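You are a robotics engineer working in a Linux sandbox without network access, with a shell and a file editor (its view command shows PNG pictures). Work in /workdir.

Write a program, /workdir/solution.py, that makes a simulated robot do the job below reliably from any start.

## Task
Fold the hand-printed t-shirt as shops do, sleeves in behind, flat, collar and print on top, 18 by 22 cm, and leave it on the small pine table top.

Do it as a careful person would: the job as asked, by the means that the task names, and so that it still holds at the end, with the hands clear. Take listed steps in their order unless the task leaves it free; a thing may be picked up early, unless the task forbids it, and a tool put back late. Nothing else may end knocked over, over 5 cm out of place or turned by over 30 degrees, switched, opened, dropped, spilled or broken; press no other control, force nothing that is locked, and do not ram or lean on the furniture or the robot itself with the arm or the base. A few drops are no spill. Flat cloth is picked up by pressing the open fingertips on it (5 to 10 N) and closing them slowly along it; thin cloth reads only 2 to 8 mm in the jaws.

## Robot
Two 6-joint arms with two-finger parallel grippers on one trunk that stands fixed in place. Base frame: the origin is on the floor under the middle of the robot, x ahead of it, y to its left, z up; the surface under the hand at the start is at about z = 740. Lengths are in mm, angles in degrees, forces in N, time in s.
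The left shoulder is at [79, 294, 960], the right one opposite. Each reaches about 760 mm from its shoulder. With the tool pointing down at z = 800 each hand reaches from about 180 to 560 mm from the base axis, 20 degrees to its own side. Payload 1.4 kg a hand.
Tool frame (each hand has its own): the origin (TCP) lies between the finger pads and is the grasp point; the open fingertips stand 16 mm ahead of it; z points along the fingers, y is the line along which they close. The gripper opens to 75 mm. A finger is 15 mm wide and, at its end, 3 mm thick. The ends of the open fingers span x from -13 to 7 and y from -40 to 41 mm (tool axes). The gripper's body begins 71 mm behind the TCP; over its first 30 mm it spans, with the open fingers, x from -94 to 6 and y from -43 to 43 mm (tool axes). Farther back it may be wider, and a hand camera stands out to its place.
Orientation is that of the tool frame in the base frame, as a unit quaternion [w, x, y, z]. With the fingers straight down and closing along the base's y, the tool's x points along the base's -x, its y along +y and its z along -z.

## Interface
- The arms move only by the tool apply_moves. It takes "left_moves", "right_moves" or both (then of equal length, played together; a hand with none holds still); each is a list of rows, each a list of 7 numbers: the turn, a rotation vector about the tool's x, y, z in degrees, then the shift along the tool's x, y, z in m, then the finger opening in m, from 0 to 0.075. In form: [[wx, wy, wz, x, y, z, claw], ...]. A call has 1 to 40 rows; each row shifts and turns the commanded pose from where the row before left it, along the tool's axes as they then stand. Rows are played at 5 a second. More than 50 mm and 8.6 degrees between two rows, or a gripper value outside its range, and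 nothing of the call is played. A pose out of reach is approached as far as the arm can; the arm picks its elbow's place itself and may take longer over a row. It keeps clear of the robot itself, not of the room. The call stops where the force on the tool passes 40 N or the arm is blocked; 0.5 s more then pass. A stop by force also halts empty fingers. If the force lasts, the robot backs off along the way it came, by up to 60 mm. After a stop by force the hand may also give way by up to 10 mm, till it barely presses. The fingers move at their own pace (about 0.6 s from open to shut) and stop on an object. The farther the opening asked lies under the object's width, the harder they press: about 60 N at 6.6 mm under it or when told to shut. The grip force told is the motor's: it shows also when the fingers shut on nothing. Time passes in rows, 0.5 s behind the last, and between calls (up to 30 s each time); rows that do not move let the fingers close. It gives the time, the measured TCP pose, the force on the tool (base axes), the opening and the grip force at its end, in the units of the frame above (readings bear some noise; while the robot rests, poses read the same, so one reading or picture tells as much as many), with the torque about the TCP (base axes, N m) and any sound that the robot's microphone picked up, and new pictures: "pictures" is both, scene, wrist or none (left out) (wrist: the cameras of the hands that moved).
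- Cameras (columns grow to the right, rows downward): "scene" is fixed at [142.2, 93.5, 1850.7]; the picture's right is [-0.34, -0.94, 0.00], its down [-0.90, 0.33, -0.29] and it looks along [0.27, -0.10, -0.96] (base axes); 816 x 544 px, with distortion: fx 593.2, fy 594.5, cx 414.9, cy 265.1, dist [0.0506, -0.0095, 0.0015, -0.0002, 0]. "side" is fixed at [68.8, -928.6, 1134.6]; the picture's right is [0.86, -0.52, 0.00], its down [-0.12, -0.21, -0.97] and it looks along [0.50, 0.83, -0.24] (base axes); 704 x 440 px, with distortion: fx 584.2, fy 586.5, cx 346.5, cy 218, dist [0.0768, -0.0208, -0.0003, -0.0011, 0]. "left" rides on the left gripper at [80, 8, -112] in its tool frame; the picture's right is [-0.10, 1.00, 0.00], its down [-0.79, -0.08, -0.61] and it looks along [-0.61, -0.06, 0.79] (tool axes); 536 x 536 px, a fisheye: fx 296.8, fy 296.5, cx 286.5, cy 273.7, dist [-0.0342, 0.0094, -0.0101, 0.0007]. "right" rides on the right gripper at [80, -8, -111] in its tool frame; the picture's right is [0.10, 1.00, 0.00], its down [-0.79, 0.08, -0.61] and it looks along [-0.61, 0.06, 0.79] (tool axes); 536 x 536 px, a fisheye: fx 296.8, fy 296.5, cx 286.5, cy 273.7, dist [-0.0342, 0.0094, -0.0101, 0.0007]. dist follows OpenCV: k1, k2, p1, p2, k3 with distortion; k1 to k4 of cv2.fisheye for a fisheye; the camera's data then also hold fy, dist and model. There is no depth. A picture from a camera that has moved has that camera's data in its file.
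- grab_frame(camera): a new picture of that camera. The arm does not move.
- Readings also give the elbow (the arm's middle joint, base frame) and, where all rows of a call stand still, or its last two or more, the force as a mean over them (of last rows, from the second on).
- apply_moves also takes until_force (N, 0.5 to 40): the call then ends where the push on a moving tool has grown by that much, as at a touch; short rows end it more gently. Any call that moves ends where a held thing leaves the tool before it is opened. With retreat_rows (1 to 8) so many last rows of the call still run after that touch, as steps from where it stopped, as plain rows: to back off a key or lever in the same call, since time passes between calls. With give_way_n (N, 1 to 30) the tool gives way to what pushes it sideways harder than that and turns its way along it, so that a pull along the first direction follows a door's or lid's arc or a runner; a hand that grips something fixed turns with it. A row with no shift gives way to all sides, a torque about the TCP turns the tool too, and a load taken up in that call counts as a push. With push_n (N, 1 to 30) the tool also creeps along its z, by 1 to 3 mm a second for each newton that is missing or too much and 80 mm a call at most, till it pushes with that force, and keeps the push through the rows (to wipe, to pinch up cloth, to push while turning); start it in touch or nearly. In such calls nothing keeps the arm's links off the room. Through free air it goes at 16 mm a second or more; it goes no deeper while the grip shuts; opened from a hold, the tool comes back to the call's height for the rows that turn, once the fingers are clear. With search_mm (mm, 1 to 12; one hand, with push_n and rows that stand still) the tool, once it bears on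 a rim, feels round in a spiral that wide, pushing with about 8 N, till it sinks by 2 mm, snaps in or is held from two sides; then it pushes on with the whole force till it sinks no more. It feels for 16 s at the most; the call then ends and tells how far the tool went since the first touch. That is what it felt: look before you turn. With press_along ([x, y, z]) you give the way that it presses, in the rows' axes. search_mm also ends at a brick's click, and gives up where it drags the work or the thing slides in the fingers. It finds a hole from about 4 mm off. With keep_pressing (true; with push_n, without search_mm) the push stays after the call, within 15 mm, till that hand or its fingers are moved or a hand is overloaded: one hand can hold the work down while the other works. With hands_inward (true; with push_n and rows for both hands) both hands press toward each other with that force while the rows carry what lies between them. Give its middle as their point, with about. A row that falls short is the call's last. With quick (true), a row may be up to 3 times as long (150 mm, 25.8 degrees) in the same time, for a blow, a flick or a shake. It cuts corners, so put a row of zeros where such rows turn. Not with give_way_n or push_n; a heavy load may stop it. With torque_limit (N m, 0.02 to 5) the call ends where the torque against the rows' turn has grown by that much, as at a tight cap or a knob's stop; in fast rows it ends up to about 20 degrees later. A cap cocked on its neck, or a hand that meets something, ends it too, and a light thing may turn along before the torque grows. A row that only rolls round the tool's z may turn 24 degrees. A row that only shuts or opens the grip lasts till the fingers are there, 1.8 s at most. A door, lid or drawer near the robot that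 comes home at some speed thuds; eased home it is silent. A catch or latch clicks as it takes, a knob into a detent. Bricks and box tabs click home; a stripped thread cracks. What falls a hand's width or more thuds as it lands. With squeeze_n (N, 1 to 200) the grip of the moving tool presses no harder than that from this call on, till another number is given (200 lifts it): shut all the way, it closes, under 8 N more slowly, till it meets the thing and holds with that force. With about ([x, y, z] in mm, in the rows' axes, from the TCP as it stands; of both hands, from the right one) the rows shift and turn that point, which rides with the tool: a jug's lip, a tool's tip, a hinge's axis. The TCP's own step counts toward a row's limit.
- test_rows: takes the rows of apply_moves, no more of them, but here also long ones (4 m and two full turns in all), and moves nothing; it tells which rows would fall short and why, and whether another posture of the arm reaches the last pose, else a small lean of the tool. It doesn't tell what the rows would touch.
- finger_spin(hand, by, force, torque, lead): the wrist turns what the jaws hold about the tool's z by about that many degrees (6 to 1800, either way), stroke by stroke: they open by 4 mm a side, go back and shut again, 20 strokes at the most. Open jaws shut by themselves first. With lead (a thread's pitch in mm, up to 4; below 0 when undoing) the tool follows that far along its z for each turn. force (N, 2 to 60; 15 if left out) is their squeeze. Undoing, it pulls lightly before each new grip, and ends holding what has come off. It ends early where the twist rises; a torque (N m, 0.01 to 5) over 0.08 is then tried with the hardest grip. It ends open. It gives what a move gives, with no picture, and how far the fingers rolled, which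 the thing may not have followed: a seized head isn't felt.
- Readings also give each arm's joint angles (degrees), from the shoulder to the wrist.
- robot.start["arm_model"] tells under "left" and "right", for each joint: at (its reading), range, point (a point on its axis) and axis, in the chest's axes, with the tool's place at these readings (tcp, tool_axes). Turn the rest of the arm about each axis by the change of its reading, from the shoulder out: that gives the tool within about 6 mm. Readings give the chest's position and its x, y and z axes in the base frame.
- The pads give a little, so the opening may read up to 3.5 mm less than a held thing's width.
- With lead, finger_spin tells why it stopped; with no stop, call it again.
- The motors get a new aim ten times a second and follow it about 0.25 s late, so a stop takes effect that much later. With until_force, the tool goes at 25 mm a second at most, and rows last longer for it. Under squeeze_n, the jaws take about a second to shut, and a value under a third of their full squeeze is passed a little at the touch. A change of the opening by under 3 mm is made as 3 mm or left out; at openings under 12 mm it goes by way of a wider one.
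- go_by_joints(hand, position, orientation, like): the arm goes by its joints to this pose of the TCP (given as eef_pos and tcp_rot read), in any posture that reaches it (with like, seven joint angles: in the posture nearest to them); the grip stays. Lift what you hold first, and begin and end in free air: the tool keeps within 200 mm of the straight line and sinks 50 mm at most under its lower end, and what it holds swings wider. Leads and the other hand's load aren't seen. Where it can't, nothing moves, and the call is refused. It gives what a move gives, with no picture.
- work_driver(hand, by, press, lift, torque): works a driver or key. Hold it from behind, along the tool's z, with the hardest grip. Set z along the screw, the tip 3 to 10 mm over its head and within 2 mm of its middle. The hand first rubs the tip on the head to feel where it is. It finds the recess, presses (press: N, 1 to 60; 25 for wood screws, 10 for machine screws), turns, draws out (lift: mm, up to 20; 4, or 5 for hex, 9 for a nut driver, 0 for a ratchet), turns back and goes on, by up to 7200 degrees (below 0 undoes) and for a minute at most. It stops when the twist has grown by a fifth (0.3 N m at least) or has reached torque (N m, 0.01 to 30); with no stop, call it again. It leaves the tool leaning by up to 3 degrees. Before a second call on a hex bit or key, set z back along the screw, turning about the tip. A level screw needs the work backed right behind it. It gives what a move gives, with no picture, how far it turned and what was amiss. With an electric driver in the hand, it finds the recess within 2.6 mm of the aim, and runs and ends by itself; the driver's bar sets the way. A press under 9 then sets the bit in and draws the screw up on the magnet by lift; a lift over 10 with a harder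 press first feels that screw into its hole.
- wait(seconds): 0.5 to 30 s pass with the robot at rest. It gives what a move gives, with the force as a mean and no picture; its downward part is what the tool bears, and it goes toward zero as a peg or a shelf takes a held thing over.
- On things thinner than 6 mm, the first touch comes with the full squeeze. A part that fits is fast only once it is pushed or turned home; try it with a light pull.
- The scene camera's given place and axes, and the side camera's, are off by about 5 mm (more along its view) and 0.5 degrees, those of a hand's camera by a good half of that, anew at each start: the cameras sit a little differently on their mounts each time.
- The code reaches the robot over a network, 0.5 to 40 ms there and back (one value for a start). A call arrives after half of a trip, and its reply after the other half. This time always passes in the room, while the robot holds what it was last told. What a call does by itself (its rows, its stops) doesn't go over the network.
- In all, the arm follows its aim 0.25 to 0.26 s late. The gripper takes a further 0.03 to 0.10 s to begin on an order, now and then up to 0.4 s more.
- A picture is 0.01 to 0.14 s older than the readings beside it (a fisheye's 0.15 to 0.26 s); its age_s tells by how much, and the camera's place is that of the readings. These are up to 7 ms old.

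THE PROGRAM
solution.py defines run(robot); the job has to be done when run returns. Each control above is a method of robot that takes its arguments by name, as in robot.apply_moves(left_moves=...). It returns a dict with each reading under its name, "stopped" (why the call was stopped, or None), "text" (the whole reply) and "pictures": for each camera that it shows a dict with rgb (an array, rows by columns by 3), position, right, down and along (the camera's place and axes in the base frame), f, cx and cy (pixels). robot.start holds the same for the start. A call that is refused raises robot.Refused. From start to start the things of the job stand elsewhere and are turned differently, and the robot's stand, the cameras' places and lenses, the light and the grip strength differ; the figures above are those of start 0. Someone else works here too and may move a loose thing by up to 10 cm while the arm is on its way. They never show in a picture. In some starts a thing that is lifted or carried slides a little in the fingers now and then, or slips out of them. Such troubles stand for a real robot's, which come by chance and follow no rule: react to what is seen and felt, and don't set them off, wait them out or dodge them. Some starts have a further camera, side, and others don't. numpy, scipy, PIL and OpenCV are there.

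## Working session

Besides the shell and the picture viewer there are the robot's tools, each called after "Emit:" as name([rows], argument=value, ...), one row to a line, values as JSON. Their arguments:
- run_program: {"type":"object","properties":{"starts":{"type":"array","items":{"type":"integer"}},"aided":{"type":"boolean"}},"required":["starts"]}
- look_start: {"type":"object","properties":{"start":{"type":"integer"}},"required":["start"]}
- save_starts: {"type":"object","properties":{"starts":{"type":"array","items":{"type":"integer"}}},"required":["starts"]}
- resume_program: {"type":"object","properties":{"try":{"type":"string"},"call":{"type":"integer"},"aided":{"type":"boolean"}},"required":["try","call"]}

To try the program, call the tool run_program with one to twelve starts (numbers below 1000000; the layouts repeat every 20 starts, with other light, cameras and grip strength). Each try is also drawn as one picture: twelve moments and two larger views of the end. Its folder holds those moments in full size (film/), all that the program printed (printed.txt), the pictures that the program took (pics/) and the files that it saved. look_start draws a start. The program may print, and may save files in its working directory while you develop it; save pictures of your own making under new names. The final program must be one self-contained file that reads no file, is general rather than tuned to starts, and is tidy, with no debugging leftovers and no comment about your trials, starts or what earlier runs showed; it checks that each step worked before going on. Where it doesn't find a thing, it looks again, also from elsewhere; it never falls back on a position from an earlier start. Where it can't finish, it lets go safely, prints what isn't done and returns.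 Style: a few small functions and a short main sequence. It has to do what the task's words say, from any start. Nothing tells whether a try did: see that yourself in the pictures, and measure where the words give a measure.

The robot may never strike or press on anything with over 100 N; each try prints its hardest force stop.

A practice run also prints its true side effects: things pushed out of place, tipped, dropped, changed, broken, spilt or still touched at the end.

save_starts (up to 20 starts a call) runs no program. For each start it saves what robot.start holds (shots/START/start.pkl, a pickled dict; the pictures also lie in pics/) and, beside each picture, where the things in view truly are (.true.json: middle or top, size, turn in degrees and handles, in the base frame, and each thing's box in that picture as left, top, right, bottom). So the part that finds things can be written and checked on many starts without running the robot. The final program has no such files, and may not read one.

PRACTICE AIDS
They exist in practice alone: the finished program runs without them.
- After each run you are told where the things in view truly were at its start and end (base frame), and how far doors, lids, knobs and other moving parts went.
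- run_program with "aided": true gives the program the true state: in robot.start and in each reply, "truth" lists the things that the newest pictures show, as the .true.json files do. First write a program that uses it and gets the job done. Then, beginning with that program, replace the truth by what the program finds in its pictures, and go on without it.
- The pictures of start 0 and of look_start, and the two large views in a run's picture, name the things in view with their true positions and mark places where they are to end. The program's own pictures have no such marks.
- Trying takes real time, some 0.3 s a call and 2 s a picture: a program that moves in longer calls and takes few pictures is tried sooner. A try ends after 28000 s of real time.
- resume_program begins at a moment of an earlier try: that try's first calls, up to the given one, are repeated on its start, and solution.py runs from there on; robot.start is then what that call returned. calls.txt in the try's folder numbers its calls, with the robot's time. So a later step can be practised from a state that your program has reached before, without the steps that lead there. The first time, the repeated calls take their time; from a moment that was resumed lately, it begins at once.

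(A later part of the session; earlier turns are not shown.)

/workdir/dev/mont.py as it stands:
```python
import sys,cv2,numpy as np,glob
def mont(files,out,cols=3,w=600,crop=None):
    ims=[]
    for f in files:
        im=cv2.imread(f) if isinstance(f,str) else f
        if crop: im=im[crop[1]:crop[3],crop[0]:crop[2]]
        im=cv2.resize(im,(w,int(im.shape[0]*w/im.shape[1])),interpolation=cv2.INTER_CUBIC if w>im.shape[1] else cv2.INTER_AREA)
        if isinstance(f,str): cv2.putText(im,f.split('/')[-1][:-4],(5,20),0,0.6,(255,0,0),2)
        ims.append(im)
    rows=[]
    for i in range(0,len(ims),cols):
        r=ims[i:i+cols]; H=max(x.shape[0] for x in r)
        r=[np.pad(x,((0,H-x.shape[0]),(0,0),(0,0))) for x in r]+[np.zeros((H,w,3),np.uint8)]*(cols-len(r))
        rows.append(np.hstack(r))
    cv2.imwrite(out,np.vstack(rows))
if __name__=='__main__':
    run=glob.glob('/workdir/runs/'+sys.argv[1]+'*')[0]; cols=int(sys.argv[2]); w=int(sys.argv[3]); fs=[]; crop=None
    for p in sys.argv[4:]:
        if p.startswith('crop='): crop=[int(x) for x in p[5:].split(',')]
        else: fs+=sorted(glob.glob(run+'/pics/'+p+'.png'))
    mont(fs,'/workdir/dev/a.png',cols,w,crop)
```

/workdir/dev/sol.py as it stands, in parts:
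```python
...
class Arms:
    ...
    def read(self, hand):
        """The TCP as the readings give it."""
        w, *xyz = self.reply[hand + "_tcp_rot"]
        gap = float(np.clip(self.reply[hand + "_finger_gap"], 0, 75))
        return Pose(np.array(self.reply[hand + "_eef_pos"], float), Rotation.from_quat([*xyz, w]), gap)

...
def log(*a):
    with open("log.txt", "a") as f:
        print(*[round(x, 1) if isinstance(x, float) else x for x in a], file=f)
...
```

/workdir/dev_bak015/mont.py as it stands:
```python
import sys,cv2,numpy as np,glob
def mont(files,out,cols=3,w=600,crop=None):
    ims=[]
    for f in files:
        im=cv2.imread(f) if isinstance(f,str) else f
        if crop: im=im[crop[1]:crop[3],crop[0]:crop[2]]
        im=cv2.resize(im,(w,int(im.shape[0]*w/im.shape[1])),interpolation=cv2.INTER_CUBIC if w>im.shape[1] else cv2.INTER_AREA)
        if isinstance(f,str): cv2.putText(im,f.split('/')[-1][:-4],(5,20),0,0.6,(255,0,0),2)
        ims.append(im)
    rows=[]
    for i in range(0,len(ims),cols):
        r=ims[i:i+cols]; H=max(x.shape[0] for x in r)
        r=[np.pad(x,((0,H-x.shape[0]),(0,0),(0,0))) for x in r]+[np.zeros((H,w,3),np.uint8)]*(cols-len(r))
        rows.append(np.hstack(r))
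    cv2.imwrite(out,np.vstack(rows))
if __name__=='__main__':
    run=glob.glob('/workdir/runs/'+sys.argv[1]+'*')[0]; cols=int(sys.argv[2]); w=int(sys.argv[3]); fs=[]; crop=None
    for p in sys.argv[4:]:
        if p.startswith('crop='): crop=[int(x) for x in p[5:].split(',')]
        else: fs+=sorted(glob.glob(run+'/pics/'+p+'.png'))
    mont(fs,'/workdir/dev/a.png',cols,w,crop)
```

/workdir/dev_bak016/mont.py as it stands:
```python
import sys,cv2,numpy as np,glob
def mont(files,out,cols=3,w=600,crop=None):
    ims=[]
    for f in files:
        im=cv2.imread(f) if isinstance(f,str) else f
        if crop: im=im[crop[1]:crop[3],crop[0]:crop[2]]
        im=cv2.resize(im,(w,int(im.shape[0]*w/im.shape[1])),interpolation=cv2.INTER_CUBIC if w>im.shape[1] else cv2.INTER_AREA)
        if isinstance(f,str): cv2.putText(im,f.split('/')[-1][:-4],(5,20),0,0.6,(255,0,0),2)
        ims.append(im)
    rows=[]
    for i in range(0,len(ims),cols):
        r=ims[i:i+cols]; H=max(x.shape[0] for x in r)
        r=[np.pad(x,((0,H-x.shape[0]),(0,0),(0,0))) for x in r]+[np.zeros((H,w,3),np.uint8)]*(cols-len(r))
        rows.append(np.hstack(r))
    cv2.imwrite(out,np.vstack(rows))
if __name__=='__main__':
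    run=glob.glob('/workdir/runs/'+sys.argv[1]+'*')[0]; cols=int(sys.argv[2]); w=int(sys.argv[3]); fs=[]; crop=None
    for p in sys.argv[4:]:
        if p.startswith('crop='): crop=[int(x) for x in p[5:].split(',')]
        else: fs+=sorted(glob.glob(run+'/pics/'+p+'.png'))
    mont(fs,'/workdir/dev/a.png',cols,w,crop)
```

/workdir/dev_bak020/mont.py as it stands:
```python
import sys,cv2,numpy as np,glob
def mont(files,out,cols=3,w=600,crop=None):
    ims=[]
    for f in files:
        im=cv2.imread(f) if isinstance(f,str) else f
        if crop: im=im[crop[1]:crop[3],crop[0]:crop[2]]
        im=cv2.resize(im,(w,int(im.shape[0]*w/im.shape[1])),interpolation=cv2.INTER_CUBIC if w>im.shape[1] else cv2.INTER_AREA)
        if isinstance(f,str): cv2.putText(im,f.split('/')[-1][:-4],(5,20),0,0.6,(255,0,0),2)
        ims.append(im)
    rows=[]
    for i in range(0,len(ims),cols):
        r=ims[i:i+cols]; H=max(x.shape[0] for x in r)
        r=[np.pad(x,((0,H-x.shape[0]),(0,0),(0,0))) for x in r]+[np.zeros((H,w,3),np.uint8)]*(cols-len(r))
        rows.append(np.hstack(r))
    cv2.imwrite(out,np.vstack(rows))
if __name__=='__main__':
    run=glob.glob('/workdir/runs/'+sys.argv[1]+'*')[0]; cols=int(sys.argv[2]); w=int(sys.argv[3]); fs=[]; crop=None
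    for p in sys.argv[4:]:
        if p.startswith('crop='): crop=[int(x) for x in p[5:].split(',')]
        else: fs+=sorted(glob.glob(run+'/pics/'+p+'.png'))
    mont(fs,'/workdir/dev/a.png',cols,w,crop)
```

View /workdir/dev/a.png

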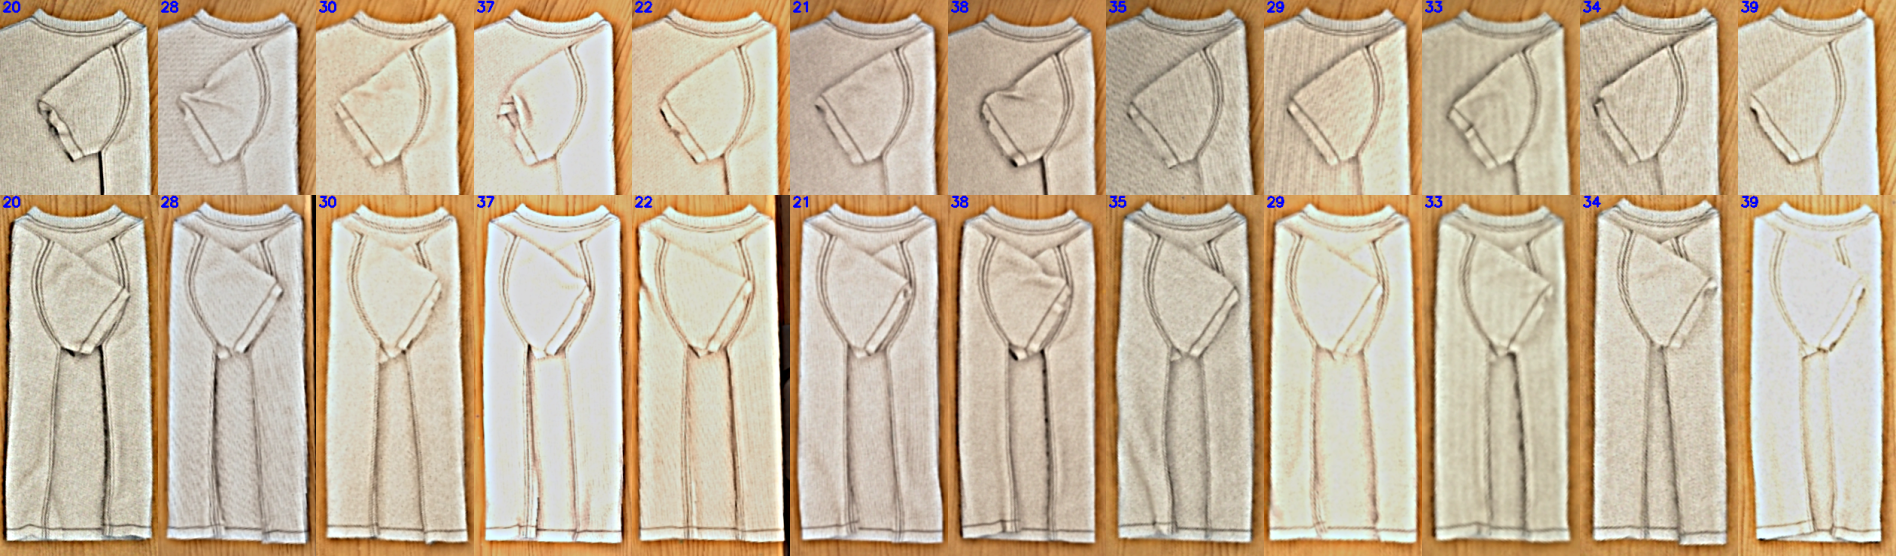

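```bash
cd /workdir; cat > dev/t21.py <<'E'
# right hand before/after the second-side pinch
import sys,glob,cv2,numpy as np,re
sys.path.insert(0,'/workdir/dev')
from mont import mont
rows=[[],[]]
for a in sys.argv[2:]:
    d='/workdir/runs/'+a.replace('_','_start')
    R=sorted(int(f[-13:-10]) for f in glob.glob(d+'/pics/*_right.png')); L=set(int(f[-12:-9]) for f in glob.glob(d+'/pics/*_left.png'))
    snaps=[k for k in R if k-1 in L and k not in L]; k=snaps[int(sys.argv[1]) if not a.startswith('022') else 3]
    G=re.findall(r'GAPS \[.*, (.*)\]',open(d+'/log.txt').read())[1]
    for r,j in zip(rows,(R[R.index(k)-1],k)):
        im=cv2.imread(d+'/pics/%03d_right.png'%j)[150:340,170:360]; im=cv2.resize(im,None,fx=2,fy=2,interpolation=cv2.INTER_CUBIC); g=cv2.GaussianBlur(im,(0,0),8); im=cv2.addWeighted(im,2.0,g,-1.1,0)
        cv2.putText(im,a+' '+G,(4,24),0,0.9,(255,0,0),2); r.append(im)
n=len(rows[0])//2
mont(rows[0][:n]+rows[1][:n]+rows[0][n:]+rows[1][n:],'/workdir/dev/a.png',n,300)
E
python3 dev/t21.py 4 023_28 023_22 023_21 023_29 022_28 022_21 023_20 023_30 023_37 023_38 023_35 023_33
```

```text
(no output)
```

View /workdir/dev/a.png

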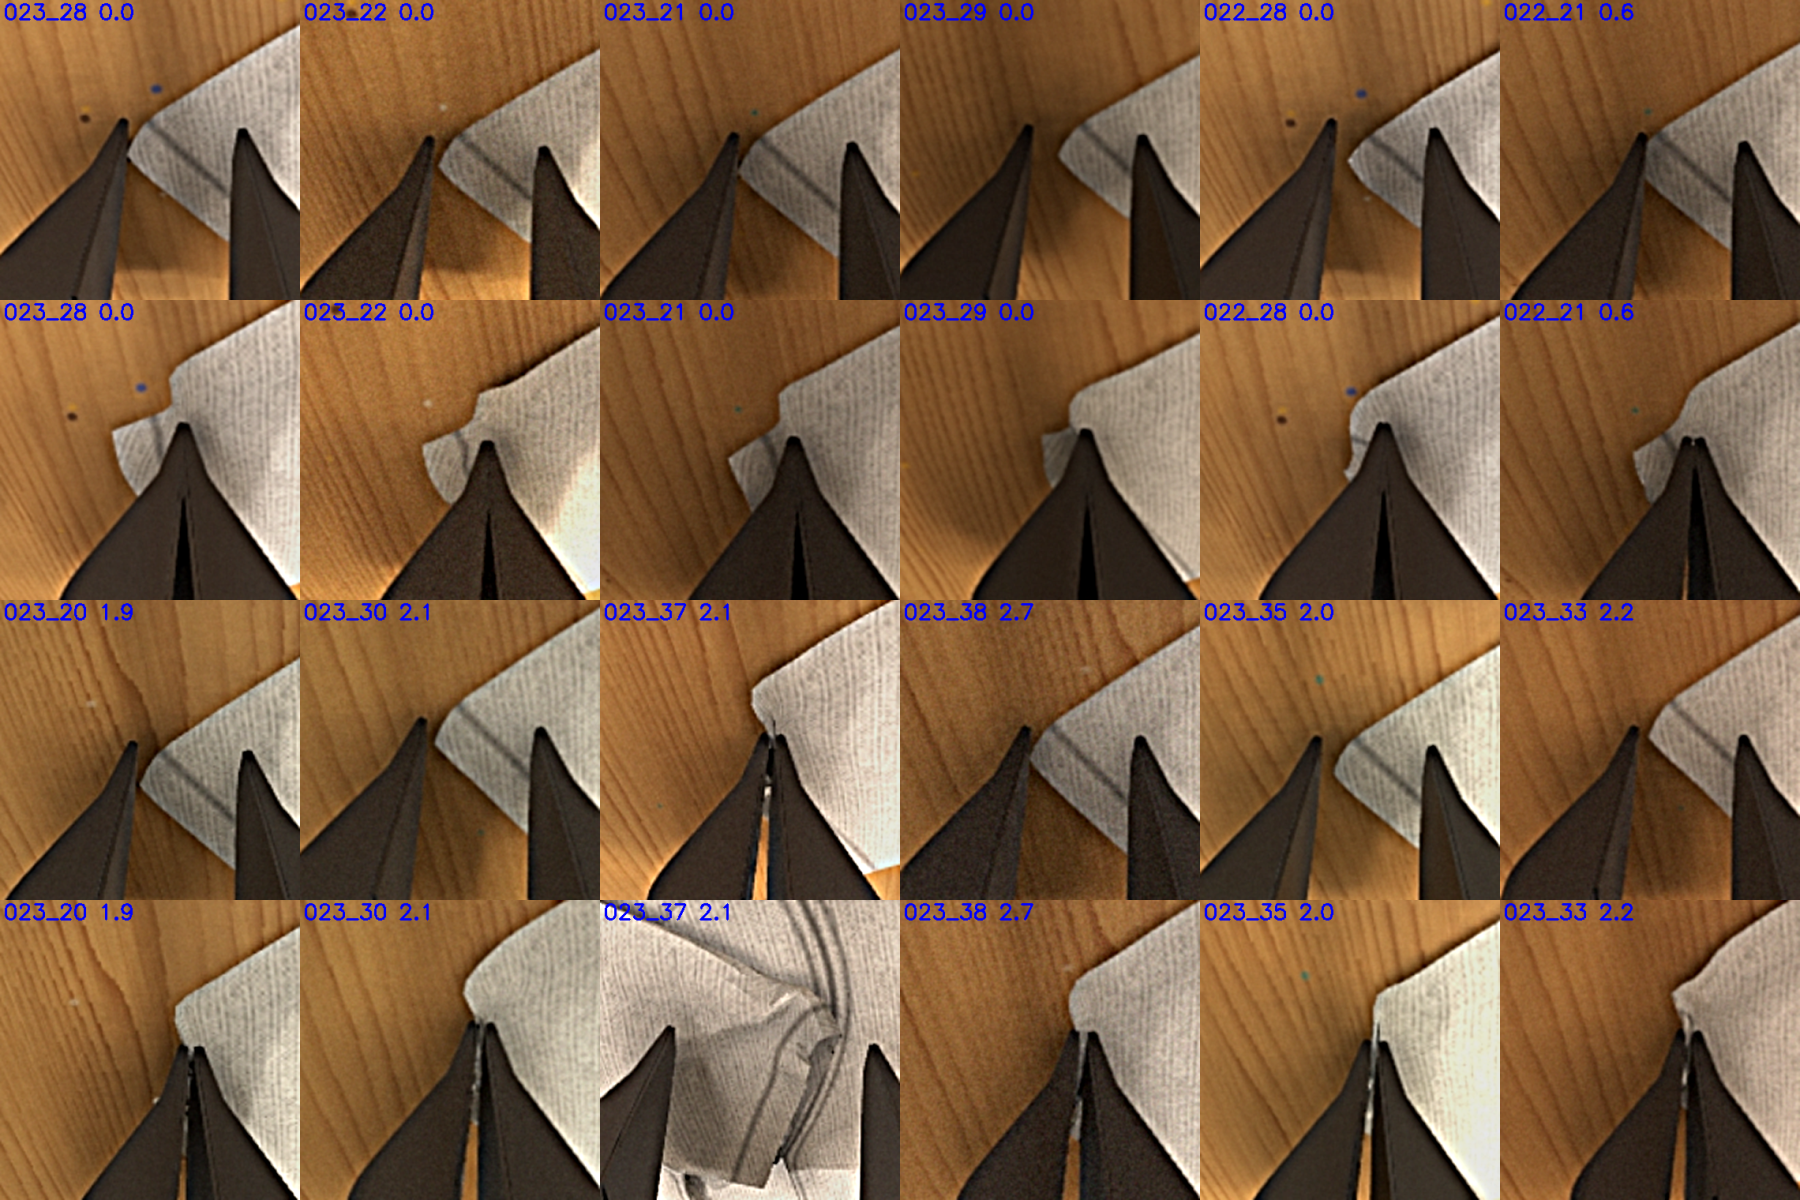

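```bash
cd /workdir && wc -l dev/p_*.py && cat dev/p_head.py && cat dev/p_job.py
```

```text
   44 dev/p_dbg.py
   69 dev/p_head.py
  323 dev/p_job.py
  209 dev/p_move.py
  333 dev/p_see.py
   54 dev/p_slide.py
 1032 total
"""Shop-fold a t-shirt that lies back up on the table.

Lengths are in mm and angles in degrees. Places on the shirt are (u, v): u runs
from the middle of the hem to the collar, v across it to the left.
"""
from collections import namedtuple
from contextlib import suppress
from functools import partial

import cv2
import numpy as np
from scipy import ndimage
from scipy.optimize import least_squares
from scipy.spatial.transform import Rotation

WIDTH, LENGTH = 180.0, 220.0    # the size asked for
TABLE_Z = 740.0
HANDS = ("left", "right")
SIDE = {"left": 1, "right": -1}
TIP = np.array([-3.0, 0.0, 16.0])    # middle of the fingertips, tool axes
CAMERA_END = np.array([105.0, 0.0, -112.0])    # outer end of a hand's camera, tool axes
STAND_FRONT, STAND_TOP = 145, 890    # with room to spare
WORK_MIDDLE = np.array([450.0, -70.0])
OVERHANG_X = 220    # cloth is looked for from here on, even if the table begins farther off
SHOULDER = {"left": np.array([60.0, 300.0]), "right": np.array([60.0, -300.0])}
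PARK = np.array([200.0, 520.0, 1000.0])
LOOKOUT = np.array([300.0, 120.0, 1040.0])
EASY_STRETCH, MAX_STRETCH = 492, 503
MAX_TILT, MAX_PINCH_TILT = 36, 20
STIFFNESS = 0.7    # of an arm, N per mm
FIRST_LEEWAY = np.array([10, 10, 10, 4, 4, 4.0])    # how far a hand may be from its readings: shift, turn
LATER_LEEWAY = np.array([6, 6, 6, 1, 1, 1.0])
GRID_ORIGIN, GRID_SHAPE = np.array([50.0, -750.0]), (900, 1300)    # top view, 1 mm a pixel

SLIDE_FORCE, PINCH_FORCE = 2, 7.5
HEM_U = 30
SWEEP_LINES = ({"left": 8, "right": -12}, {"right": -34})
RETURN = 0.07
BITE, HEM_BITE = (2, 33), (5, 30)
SHOULDER_RISE = {"left": 10, "right": -7}
SIDES_ONLY = True  #DBG
CREASE_ALLOWANCE = ({"left": 3, "right": 6}, {"left": -12, "right": -6})
SWEEP_HEIGHT = ({"left": 17, "right": 15}, {"left": 21, "right": 19})
TOP_SWEEPS = (33, 29, 25)
TOP_LEAN = {"left": -80, "right": 30}
PAT_FORCE = 8
PRINT_REACH = 117
RELEASE_GAP, FOLLOW_THROUGH = 24, (-50, 0, -10)
LET_GO_ANGLE = {"left": 140, "right": 160}
SLACK = {"left": 14, "right": 24}
RUN_UP = {"left": 22, "right": 32}
SHOULDER_INSET, SPREAD, FOLD_ALLOWANCE, HALF_ANGLE = 8, 4, 12, 160

Pose = namedtuple("Pose", "tip rot gap")
Place = namedtuple("Place", "middle heading spots swerve lean back")
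Grip = namedtuple("Grip", "outer inward opening")    # the outer finger's (u, v), the way it closes, and how far


class Trouble(Exception):
    """The job cannot go on."""


class Mishap(Trouble):
    """A step went wrong, but may be tried again."""


class Slip(Mishap):
    """The cloth has left a hand."""



# ---------------------------------------------------------------- handling the cloth

def see(arms, read, table=True):
    """Read a sight of the shirt, taken with the hands aside; failing that, look again, also with each hand's camera."""
    for camera in ("scene", "scene", *HANDS):
        arms.park()
        if camera in HANDS:
            arms.move({camera: Pose(LOOKOUT * [1, SIDE[camera], 1], tool(0, 15), 75)}, pictures="none")
        try:
            return read(Sight(arms.picture(camera), TABLE_Z + 3, table))
        except Trouble as trouble:
            print(f"In the {camera} camera's picture, {trouble}.")
    raise Trouble("the shirt was not found as it should lie")


def look(arms, shirt):
    """See where the shirt lies now."""
    see(arms, shirt.locate, shirt.table)


def set_down(arms, shirt, pose_at, hover, low, force):
    """Bring both hands down on the cloth: they check their aim at the height hover, and feel their way from low on.

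    pose_at(hand, height) gives the way.
    """
    def poses(height):
        return {hand: arms.within_reach(hand, pose_at(hand, height)) for hand in HANDS}

    arms.move(poses(100))
    arms.move(poses(hover), step=25, pictures="wrist")
    if shirt.sight.outdated_by(arms.picture("scene")):
        raise Mishap("the shirt has been moved")
    for hand in HANDS:
        arms.calibrate(hand, shirt.sight)
    arms.steer({hand: [pose] for hand, pose in poses(low).items()})
    arms.touch(force)


def slide(arms, shirt, place):
    """Press the shut hands on the shirt near its leading edges, and slide it to a place."""
    start, middle = shirt.frame, np.array([shirt.length / 2, 0])
    turn, shift = wrapped(place.heading - start.heading), place.middle - start.world(middle)

    def spot(hand, share):
        way = start.world(middle) + share * shift + [place.swerve * np.sin(np.pi * share), 0]
        return Frame.placing(middle, way, start.heading + share * turn).world(place.spots[hand])

    def pose(hand, share, height, lead=0.0):
        yaw = turn * (share - 0.5) / 2 - 62 * SIDE[hand]
        return arms.reaching(hand, above(spot(hand, share) + lead, height), yaw, int(place.lean * share ** 2))

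    log("slide", place.middle, place.heading)  #DBG
    set_down(arms, shirt, lambda hand, height: pose(hand, 0, height), 80, 14, SLIDE_FORCE)
    off = {hand: arms.actual(hand).tip[:2] - spot(hand, 0) for hand in HANDS}
    travel = max(np.linalg.norm(spot(hand, 1) - spot(hand, 0)) for hand in HANDS)
    shares = np.linspace(0, 1, 3 + int(travel / 14))[1:]
    for part in np.array_split(shares, 1 + len(shares) // 6) + [1 - place.back * np.array([0, 0.5, 1, 1])]:
        arms.press({hand: [pose(hand, share, arms.aimed(hand).tip[2] - TABLE_Z, off[hand] + arms.lag(hand)[:2])
                           for share in part] for hand in HANDS}, SLIDE_FORCE)
    shirt.frame = Frame.placing(middle, place.middle, place.heading)
    look(arms, shirt)


def pinch(arms, shirt, grips, turn_at, follow):
    """Pinch up the cloth with both hands, and give the (u, v) at which each truly came down.

    turn_at(hand, xy) gives the turn of a hand. While it shuts, it moves inward by the share follow of half its opening.
    """
    def pose(hand, height):
        grip = grips[hand]
        xy = shirt.frame.world(grip.outer + grip.inward * grip.opening / 2)
        return Pose(above(xy, height), turn_at(hand, xy), grip.opening)

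    def closing(hand, share):
        aim, grip = arms.aimed(hand), grips[hand]
        shift = np.r_[grip.inward @ shirt.frame.axes, 0] * grip.opening / 2 * follow * share
        return Pose(aim.tip + shift, aim.rot, grip.opening * (1 - share))

    set_down(arms, shirt, pose, 30, 8, PINCH_FORCE)
    arms.press({hand: [arms.aimed(hand)] for hand in HANDS}, PINCH_FORCE, pictures="wrist")
    for hand in HANDS:
        arms.calibrate(hand, shirt.sight)
        log("   miss", hand, arms.actual(hand).tip - pose(hand, 0).tip, "stretch", stretch(hand, arms.read(hand)), "tilt", np.degrees(np.arccos(-arms.actual(hand).rot.apply([0, 0, 1])[2])))  #DBG
        arms.level(hand, 1 + len(shirt.folded_sides) // 2)
    landed = {hand: shirt.frame.local(arms.actual(hand).tip[:2]) for hand in HANDS}
    arms.press({hand: [closing(hand, share) for share in (0.3, 0.55, 1, 1, 1, 1)] for hand in HANDS}, PINCH_FORCE)
    log("   GAPS", [arms.read(hand).gap for hand in HANDS]); snap(arms, *HANDS)  #DBG
    if min(arms.read(hand).gap for hand in HANDS) < 1:
        raise Mishap("a hand did not catch the cloth")
    return landed


def lift(arms, paths, **options):
    """Carry the pinched cloth up along paths; should it slip from a hand, the other one puts it back."""
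    try:
        arms.follow(paths, **options)
    except Slip:
        arms.move({hand: poses[0] for hand, poses in paths.items()}, step=25)
        raise


def lay(arms, paths, **options):
    """Carry the pinched cloth down to the ends of paths, even if it slips from a hand on the way."""
    with suppress(Slip):
        arms.follow(paths, **options)
    with suppress(Slip):
        arms.follow({hand: [poses[-1]] * 2 for hand, poses in paths.items()}, **options)


def sweep(arms, strokes, heights, pose_at):
    """Stroke with shut fingers from one place to another, low over the cloth, which unrolls a curled edge."""
    def pose(hand, share, rise=0.0):
        start, end = strokes[hand]
        return pose_at(hand, above(start + share * (end - start), heights[hand] + rise))

    arms.rise(max(heights.values()) + 50)
    arms.follow({hand: [pose(hand, 0, rise) for rise in (55, 30, 30)] for hand in strokes})
    for way in ([(0, 10), (0, 10)], [(0, 0), (0, 0)], [(0.15, 0), (0.3, 0)], [(0.45, 0), (0.6, 0)], [(0.8, 0), (1, 0), (1, 0)]):
        arms.steer({hand: [pose(hand, *point) for point in way] for hand in strokes})
        log("   sweepz", np.array([arms.actual(hand).tip[2] - TABLE_Z for hand in strokes]))  #DBG
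    snap(arms, *HANDS)  #DBG
    # Backing off takes the pull off a cuff that a finger may have got into.
    back = {hand: 1 - 20 / np.linalg.norm(end - start) for hand, (start, end) in strokes.items()}
    arms.steer({hand: [pose(hand, back[hand], rise) for rise in (10, 35)] for hand in strokes})


def fold_side(arms, shirt, side):
    """Lay one side with its sleeve over the back: the left hand takes the hem, the right one the cuff."""
    frame, mirror = shirt.frame, np.array([1, side])
    up_the_sleeve = -unit(76)
    grips = {"left": Grip([HEM_U, shirt.half - HEM_BITE[0]] * mirror, [0, -1] * mirror, HEM_BITE[1]),
             "right": Grip((shirt.cuff + [6, 0] + BITE[0] * up_the_sleeve) * mirror, up_the_sleeve * mirror, BITE[1])}
    reach = {"left": shirt.half, "right": shirt.cuff[1]}
    yaws = {hand: closing_yaw(hand, frame.world(grip.outer), heading_of(grip.inward @ frame.axes))
            for hand, grip in grips.items()}
    landed = pinch(arms, shirt, grips, lambda hand, xy: arms.pinching(hand, xy, yaws[hand]), 1)
    held = {hand: (landed[hand] + grip.inward * grip.opening / 2) * mirror for hand, grip in grips.items()}
    crease = {hand: np.clip(WIDTH - shirt.edge(held[hand][0], -side), 80, 100) if shirt.folded_sides else WIDTH / 2
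              for hand in HANDS}
    crease = {hand: crease[hand] + CREASE_ALLOWANCE[len(shirt.folded_sides)][hand] for hand in HANDS}
    pushed = {hand: side * frame.local(arms.actual(hand).tip[:2])[1] - held[hand][1] for hand in HANDS}
    log("   crease", np.array(list(crease.values())), "pushed", np.array(list(pushed.values())))  #DBG

    def place(hand, v, du=0):
        return frame.world([held[hand][0] + du, side * (v + pushed[hand])])

    def pose_at(hand, tip):
        return arms.reaching(hand, tip, yaws[hand])

    def arc(hand, share):
        angle = share * LET_GO_ANGLE[hand]
        radius = held[hand][1] - crease[hand] - SLACK[hand] * max(0, (angle - 90) / 60)
        across, up = unit(angle)
        height = radius * up + (16 * up ** 0.5 if angle < 90 else 8 + 8 * up ** 3)
        return pose_at(hand, above(place(hand, crease[hand] + radius * across), height))

    shares = np.linspace(0, 1, 14)
    lift(arms, {hand: [arc(hand, share) for share in shares[1:9]] for hand in HANDS})
    lay(arms, {hand: [arc(hand, share) for share in shares[9:]] for hand in HANDS})
    arms.follow({hand: [arms.aimed(hand)._replace(gap=65)] * 3 for hand in HANDS})
    snap(arms, *HANDS)  #DBG
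    now = {hand: side * frame.local(arms.actual(hand).tip[:2])[1] - pushed[hand] for hand in HANDS}
    for lines in SWEEP_LINES:
        strokes = {hand: (place(hand, now[hand] + RUN_UP[hand], du), place(hand, 2 * crease[hand] - reach[hand] + 12, du))
                   for hand, du in lines.items()}
        sweep(arms, strokes, SWEEP_HEIGHT[len(shirt.folded_sides)], pose_at)
    shirt.folded_sides.append(side)
    look(arms, shirt)


def facing_inward(hand, heading):
    """The turn of a hand that closes along a heading, its body leaning away from the other hand."""
    return tool(heading + 90 * SIDE[hand], 20, heading + 90 * SIDE[hand])


def take_shoulders(arms, shirt):
    """Pinch up the folded strip at its upper corners; gives half the distance between the hands."""
    corners = {hand: shirt.shoulder(-SIDE[hand]) for hand in HANDS}
    across = corners["right"] - corners["left"]
    heading = heading_of(across) - 90
    shirt.follow_lower_half()
    down = -unit(heading - shirt.frame.heading)
    outer = {hand: Frame(corners[hand], heading).world([SHOULDER_RISE[hand], SHOULDER_INSET * SIDE[hand]]) for hand in HANDS}
    grips = {hand: Grip(shirt.frame.local(outer[hand]), down, 40) for hand in HANDS}
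    log("   shoulders", heading, shirt.frame.heading, np.linalg.norm(across))  #DBG
    pinch(arms, shirt, grips, lambda hand, _: facing_inward(hand, heading), 0.5)
    return np.linalg.norm(across) / 2 - SHOULDER_INSET


def fold_in_half(arms, shirt):
    """Lift the strip by its shoulders, which draws the hem within reach, and lay the chest over onto the hem."""
    span = take_shoulders(arms, shirt) + SPREAD

    def paths(way, gap=0):
        frame = shirt.frame
        return {hand: [Pose(above(frame.world([u, v - SIDE[hand] * span]), height), facing_inward(hand, frame.heading), gap)
                       for u, v, height in way] for hand in HANDS}

    taken, aside = np.mean([shirt.frame.local(arms.actual(hand).tip[:2]) for hand in HANDS], axis=0)
    top = taken + shirt.frame.world([taken, 0])[0] - 275
    lift(arms, paths([(taken + (top - taken) * share ** 2 - 30 * np.sin(np.pi * share), aside * (1 - share), 230 * share)
                      for share in [*np.linspace(0, 1, 9)[1:], 1, 1]]), step=25)
    snap(arms, "side")  #DBG
    hem = shirt.dragged_hem(arms.picture("scene"), top - taken + 0.6 * 230)
    shirt.frame = Frame(hem, heading_of(shirt.frame.world([top, 0]) - hem))
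    log("   hem", hem, shirt.frame.heading)  #DBG
    crease, radius = LENGTH + FOLD_ALLOWANCE, shirt.length - 70 - LENGTH
    way = [(crease + (radius - (angle - 90) / 6) * unit(angle)[0], 0, 15 + (radius - 7) * unit(angle)[1])
           for angle in np.linspace(90, HALF_ANGLE, 8)]
    lay(arms, paths(way), step=25)
    snap(arms, "side")  #DBG
    # Going on with the fingers just open tips the collar over, which would else stay curled back.
    arms.follow(paths([way[-1]] * 3, RELEASE_GAP))
    arms.follow(paths([np.array(way[-1]) + share * np.array(FOLLOW_THROUGH) for share in (0.3, 0.6, 1, 1)], RELEASE_GAP))
    snap(arms, "side")  #DBG


def over_packet(arms, packet, hand, tip):
    """The pose of a shut hand over the folded shirt, leaning so that the arms keep apart."""
    return arms.within_reach(hand, Pose(tip, tool(-62 * SIDE[hand], 32, packet.frame.heading + 180 + TOP_LEAN[hand]), 0))


def stroke_collar(arms, packet, height):
    """Stroke the folded shirt from its fold to beyond its collar."""
    strokes = {hand: packet.frame.world([[u, -58 * SIDE[hand]] for u in (packet.length - 50, -15)]) for hand in HANDS}
    sweep(arms, strokes, dict.fromkeys(HANDS, height), partial(over_packet, arms, packet))
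    snap(arms, "side")  #DBG


def pat(arms, packet):
    """Press the air out of the folded shirt, at its middle and at its fold."""
    for u in (90, packet.length - 18):
        def poses(*heights):
            return {hand: [over_packet(arms, packet, hand, above(packet.frame.world([u, -68 * SIDE[hand]]), height))
                           for height in heights] for hand in HANDS}

        arms.rise(80)
        arms.follow(poses(80, 50, 50))
        arms.steer(poses(10))
        arms.press({hand: [arms.aimed(hand)] * 8 for hand in HANDS}, PAT_FORCE)


def finish(arms, shirt):
    """Stroke the folded shirt till its collar lies clear of the print, pat it flat and check its size."""
    def measure():
        packet = see(arms, Packet, shirt.table)
        log("PACKET", packet.width, packet.length, packet.print_reach); snap(arms, "side", "scene")  #DBG
        return packet

    def work_on(packet, step, *args):
        if abs(wrapped(packet.frame.heading - shirt.frame.heading)) > 35:
            return packet
        with suppress(Mishap):
            step(arms, packet, *args)
        return measure()

    packet = measure()
    for height in TOP_SWEEPS:
        packet = work_on(packet, stroke_collar, height)
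        if packet.print_reach > PRINT_REACH:
            break
    else:
        raise Trouble("the collar and the print do not lie flat on top")
    packet = work_on(packet, pat)
    print(f"The folded shirt measures {packet.width:.0f} by {packet.length:.0f} mm.")
    if abs(packet.width - WIDTH) > 20 or abs(packet.length - LENGTH) > 20:
        raise Trouble("the folded shirt is not of the size asked for")


def let_go(arms):
    """Open the hands and lift them off the cloth."""
    arms.rise(6, gap=50)
    arms.rise(115)


def work_at(arms, shirt, place, fold, *args):
    """Bring the shirt to a place and make a fold there, starting over after a mishap."""
    for _ in range(6):
        try:
            off = np.linalg.norm(shirt.frame.world([shirt.length / 2, 0]) - place.middle)
            if off < 45 and abs(wrapped(shirt.frame.heading - place.heading)) < 20:
                return fold(arms, shirt, *args)
            slide(arms, shirt, place)
        except Mishap as mishap:
            print(f"Trying again: {mishap}.")
            log("MISHAP", mishap); snap(arms, *HANDS)  #DBG
            let_go(arms)
            look(arms, shirt)
    raise Trouble("a fold failed time after time")


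def work_places(shirt):
    """Where the shirt has to lie for each fold, so that both hands reach."""
    x, y = shirt.frame.world([shirt.length / 2, 0])
    top, half, front = shirt.length, shirt.half, shirt.table_front
    return (Place([max(np.clip(x, 465, 490), front + 242), np.clip(y, -130, -50)], -70,
                  {"left": [50, half - 26], "right": [top - 106, 16 - half]}, 0, 0, 0),
            Place([max(322, front + 78), -115], -91, {"left": [25, -43], "right": [top - 56, -43]}, 0, 0, 0),
            Place([max(250, front + 10) + top / 2, 25], -170, {"left": [125, 62], "right": [top - 56, -58]},
                  max(0, front - 235), 28, RETURN))


def run(robot):
    arms = Arms(robot)
    try:
        shirt = see(arms, Shirt)
        vary(shirt)  #DBG
        first, second, last = work_places(shirt)
        work_at(arms, shirt, first, fold_side, -1)
        work_at(arms, shirt, second, fold_side, 1)
        if SIDES_ONLY: return  #DBG
        work_at(arms, shirt, last, fold_in_half)
        finish(arms, shirt)
    except (Trouble, robot.Refused) as trouble:
        print(f"Not done: {trouble}.")
        log("TROUBLE", trouble); snap(arms, "side", "scene")  #DBG
        with suppress(Trouble, robot.Refused):
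            let_go(arms)
            arms.park()
    except Exception:  #DBG
        import traceback; log("CRASH", traceback.format_exc())  #DBG
```

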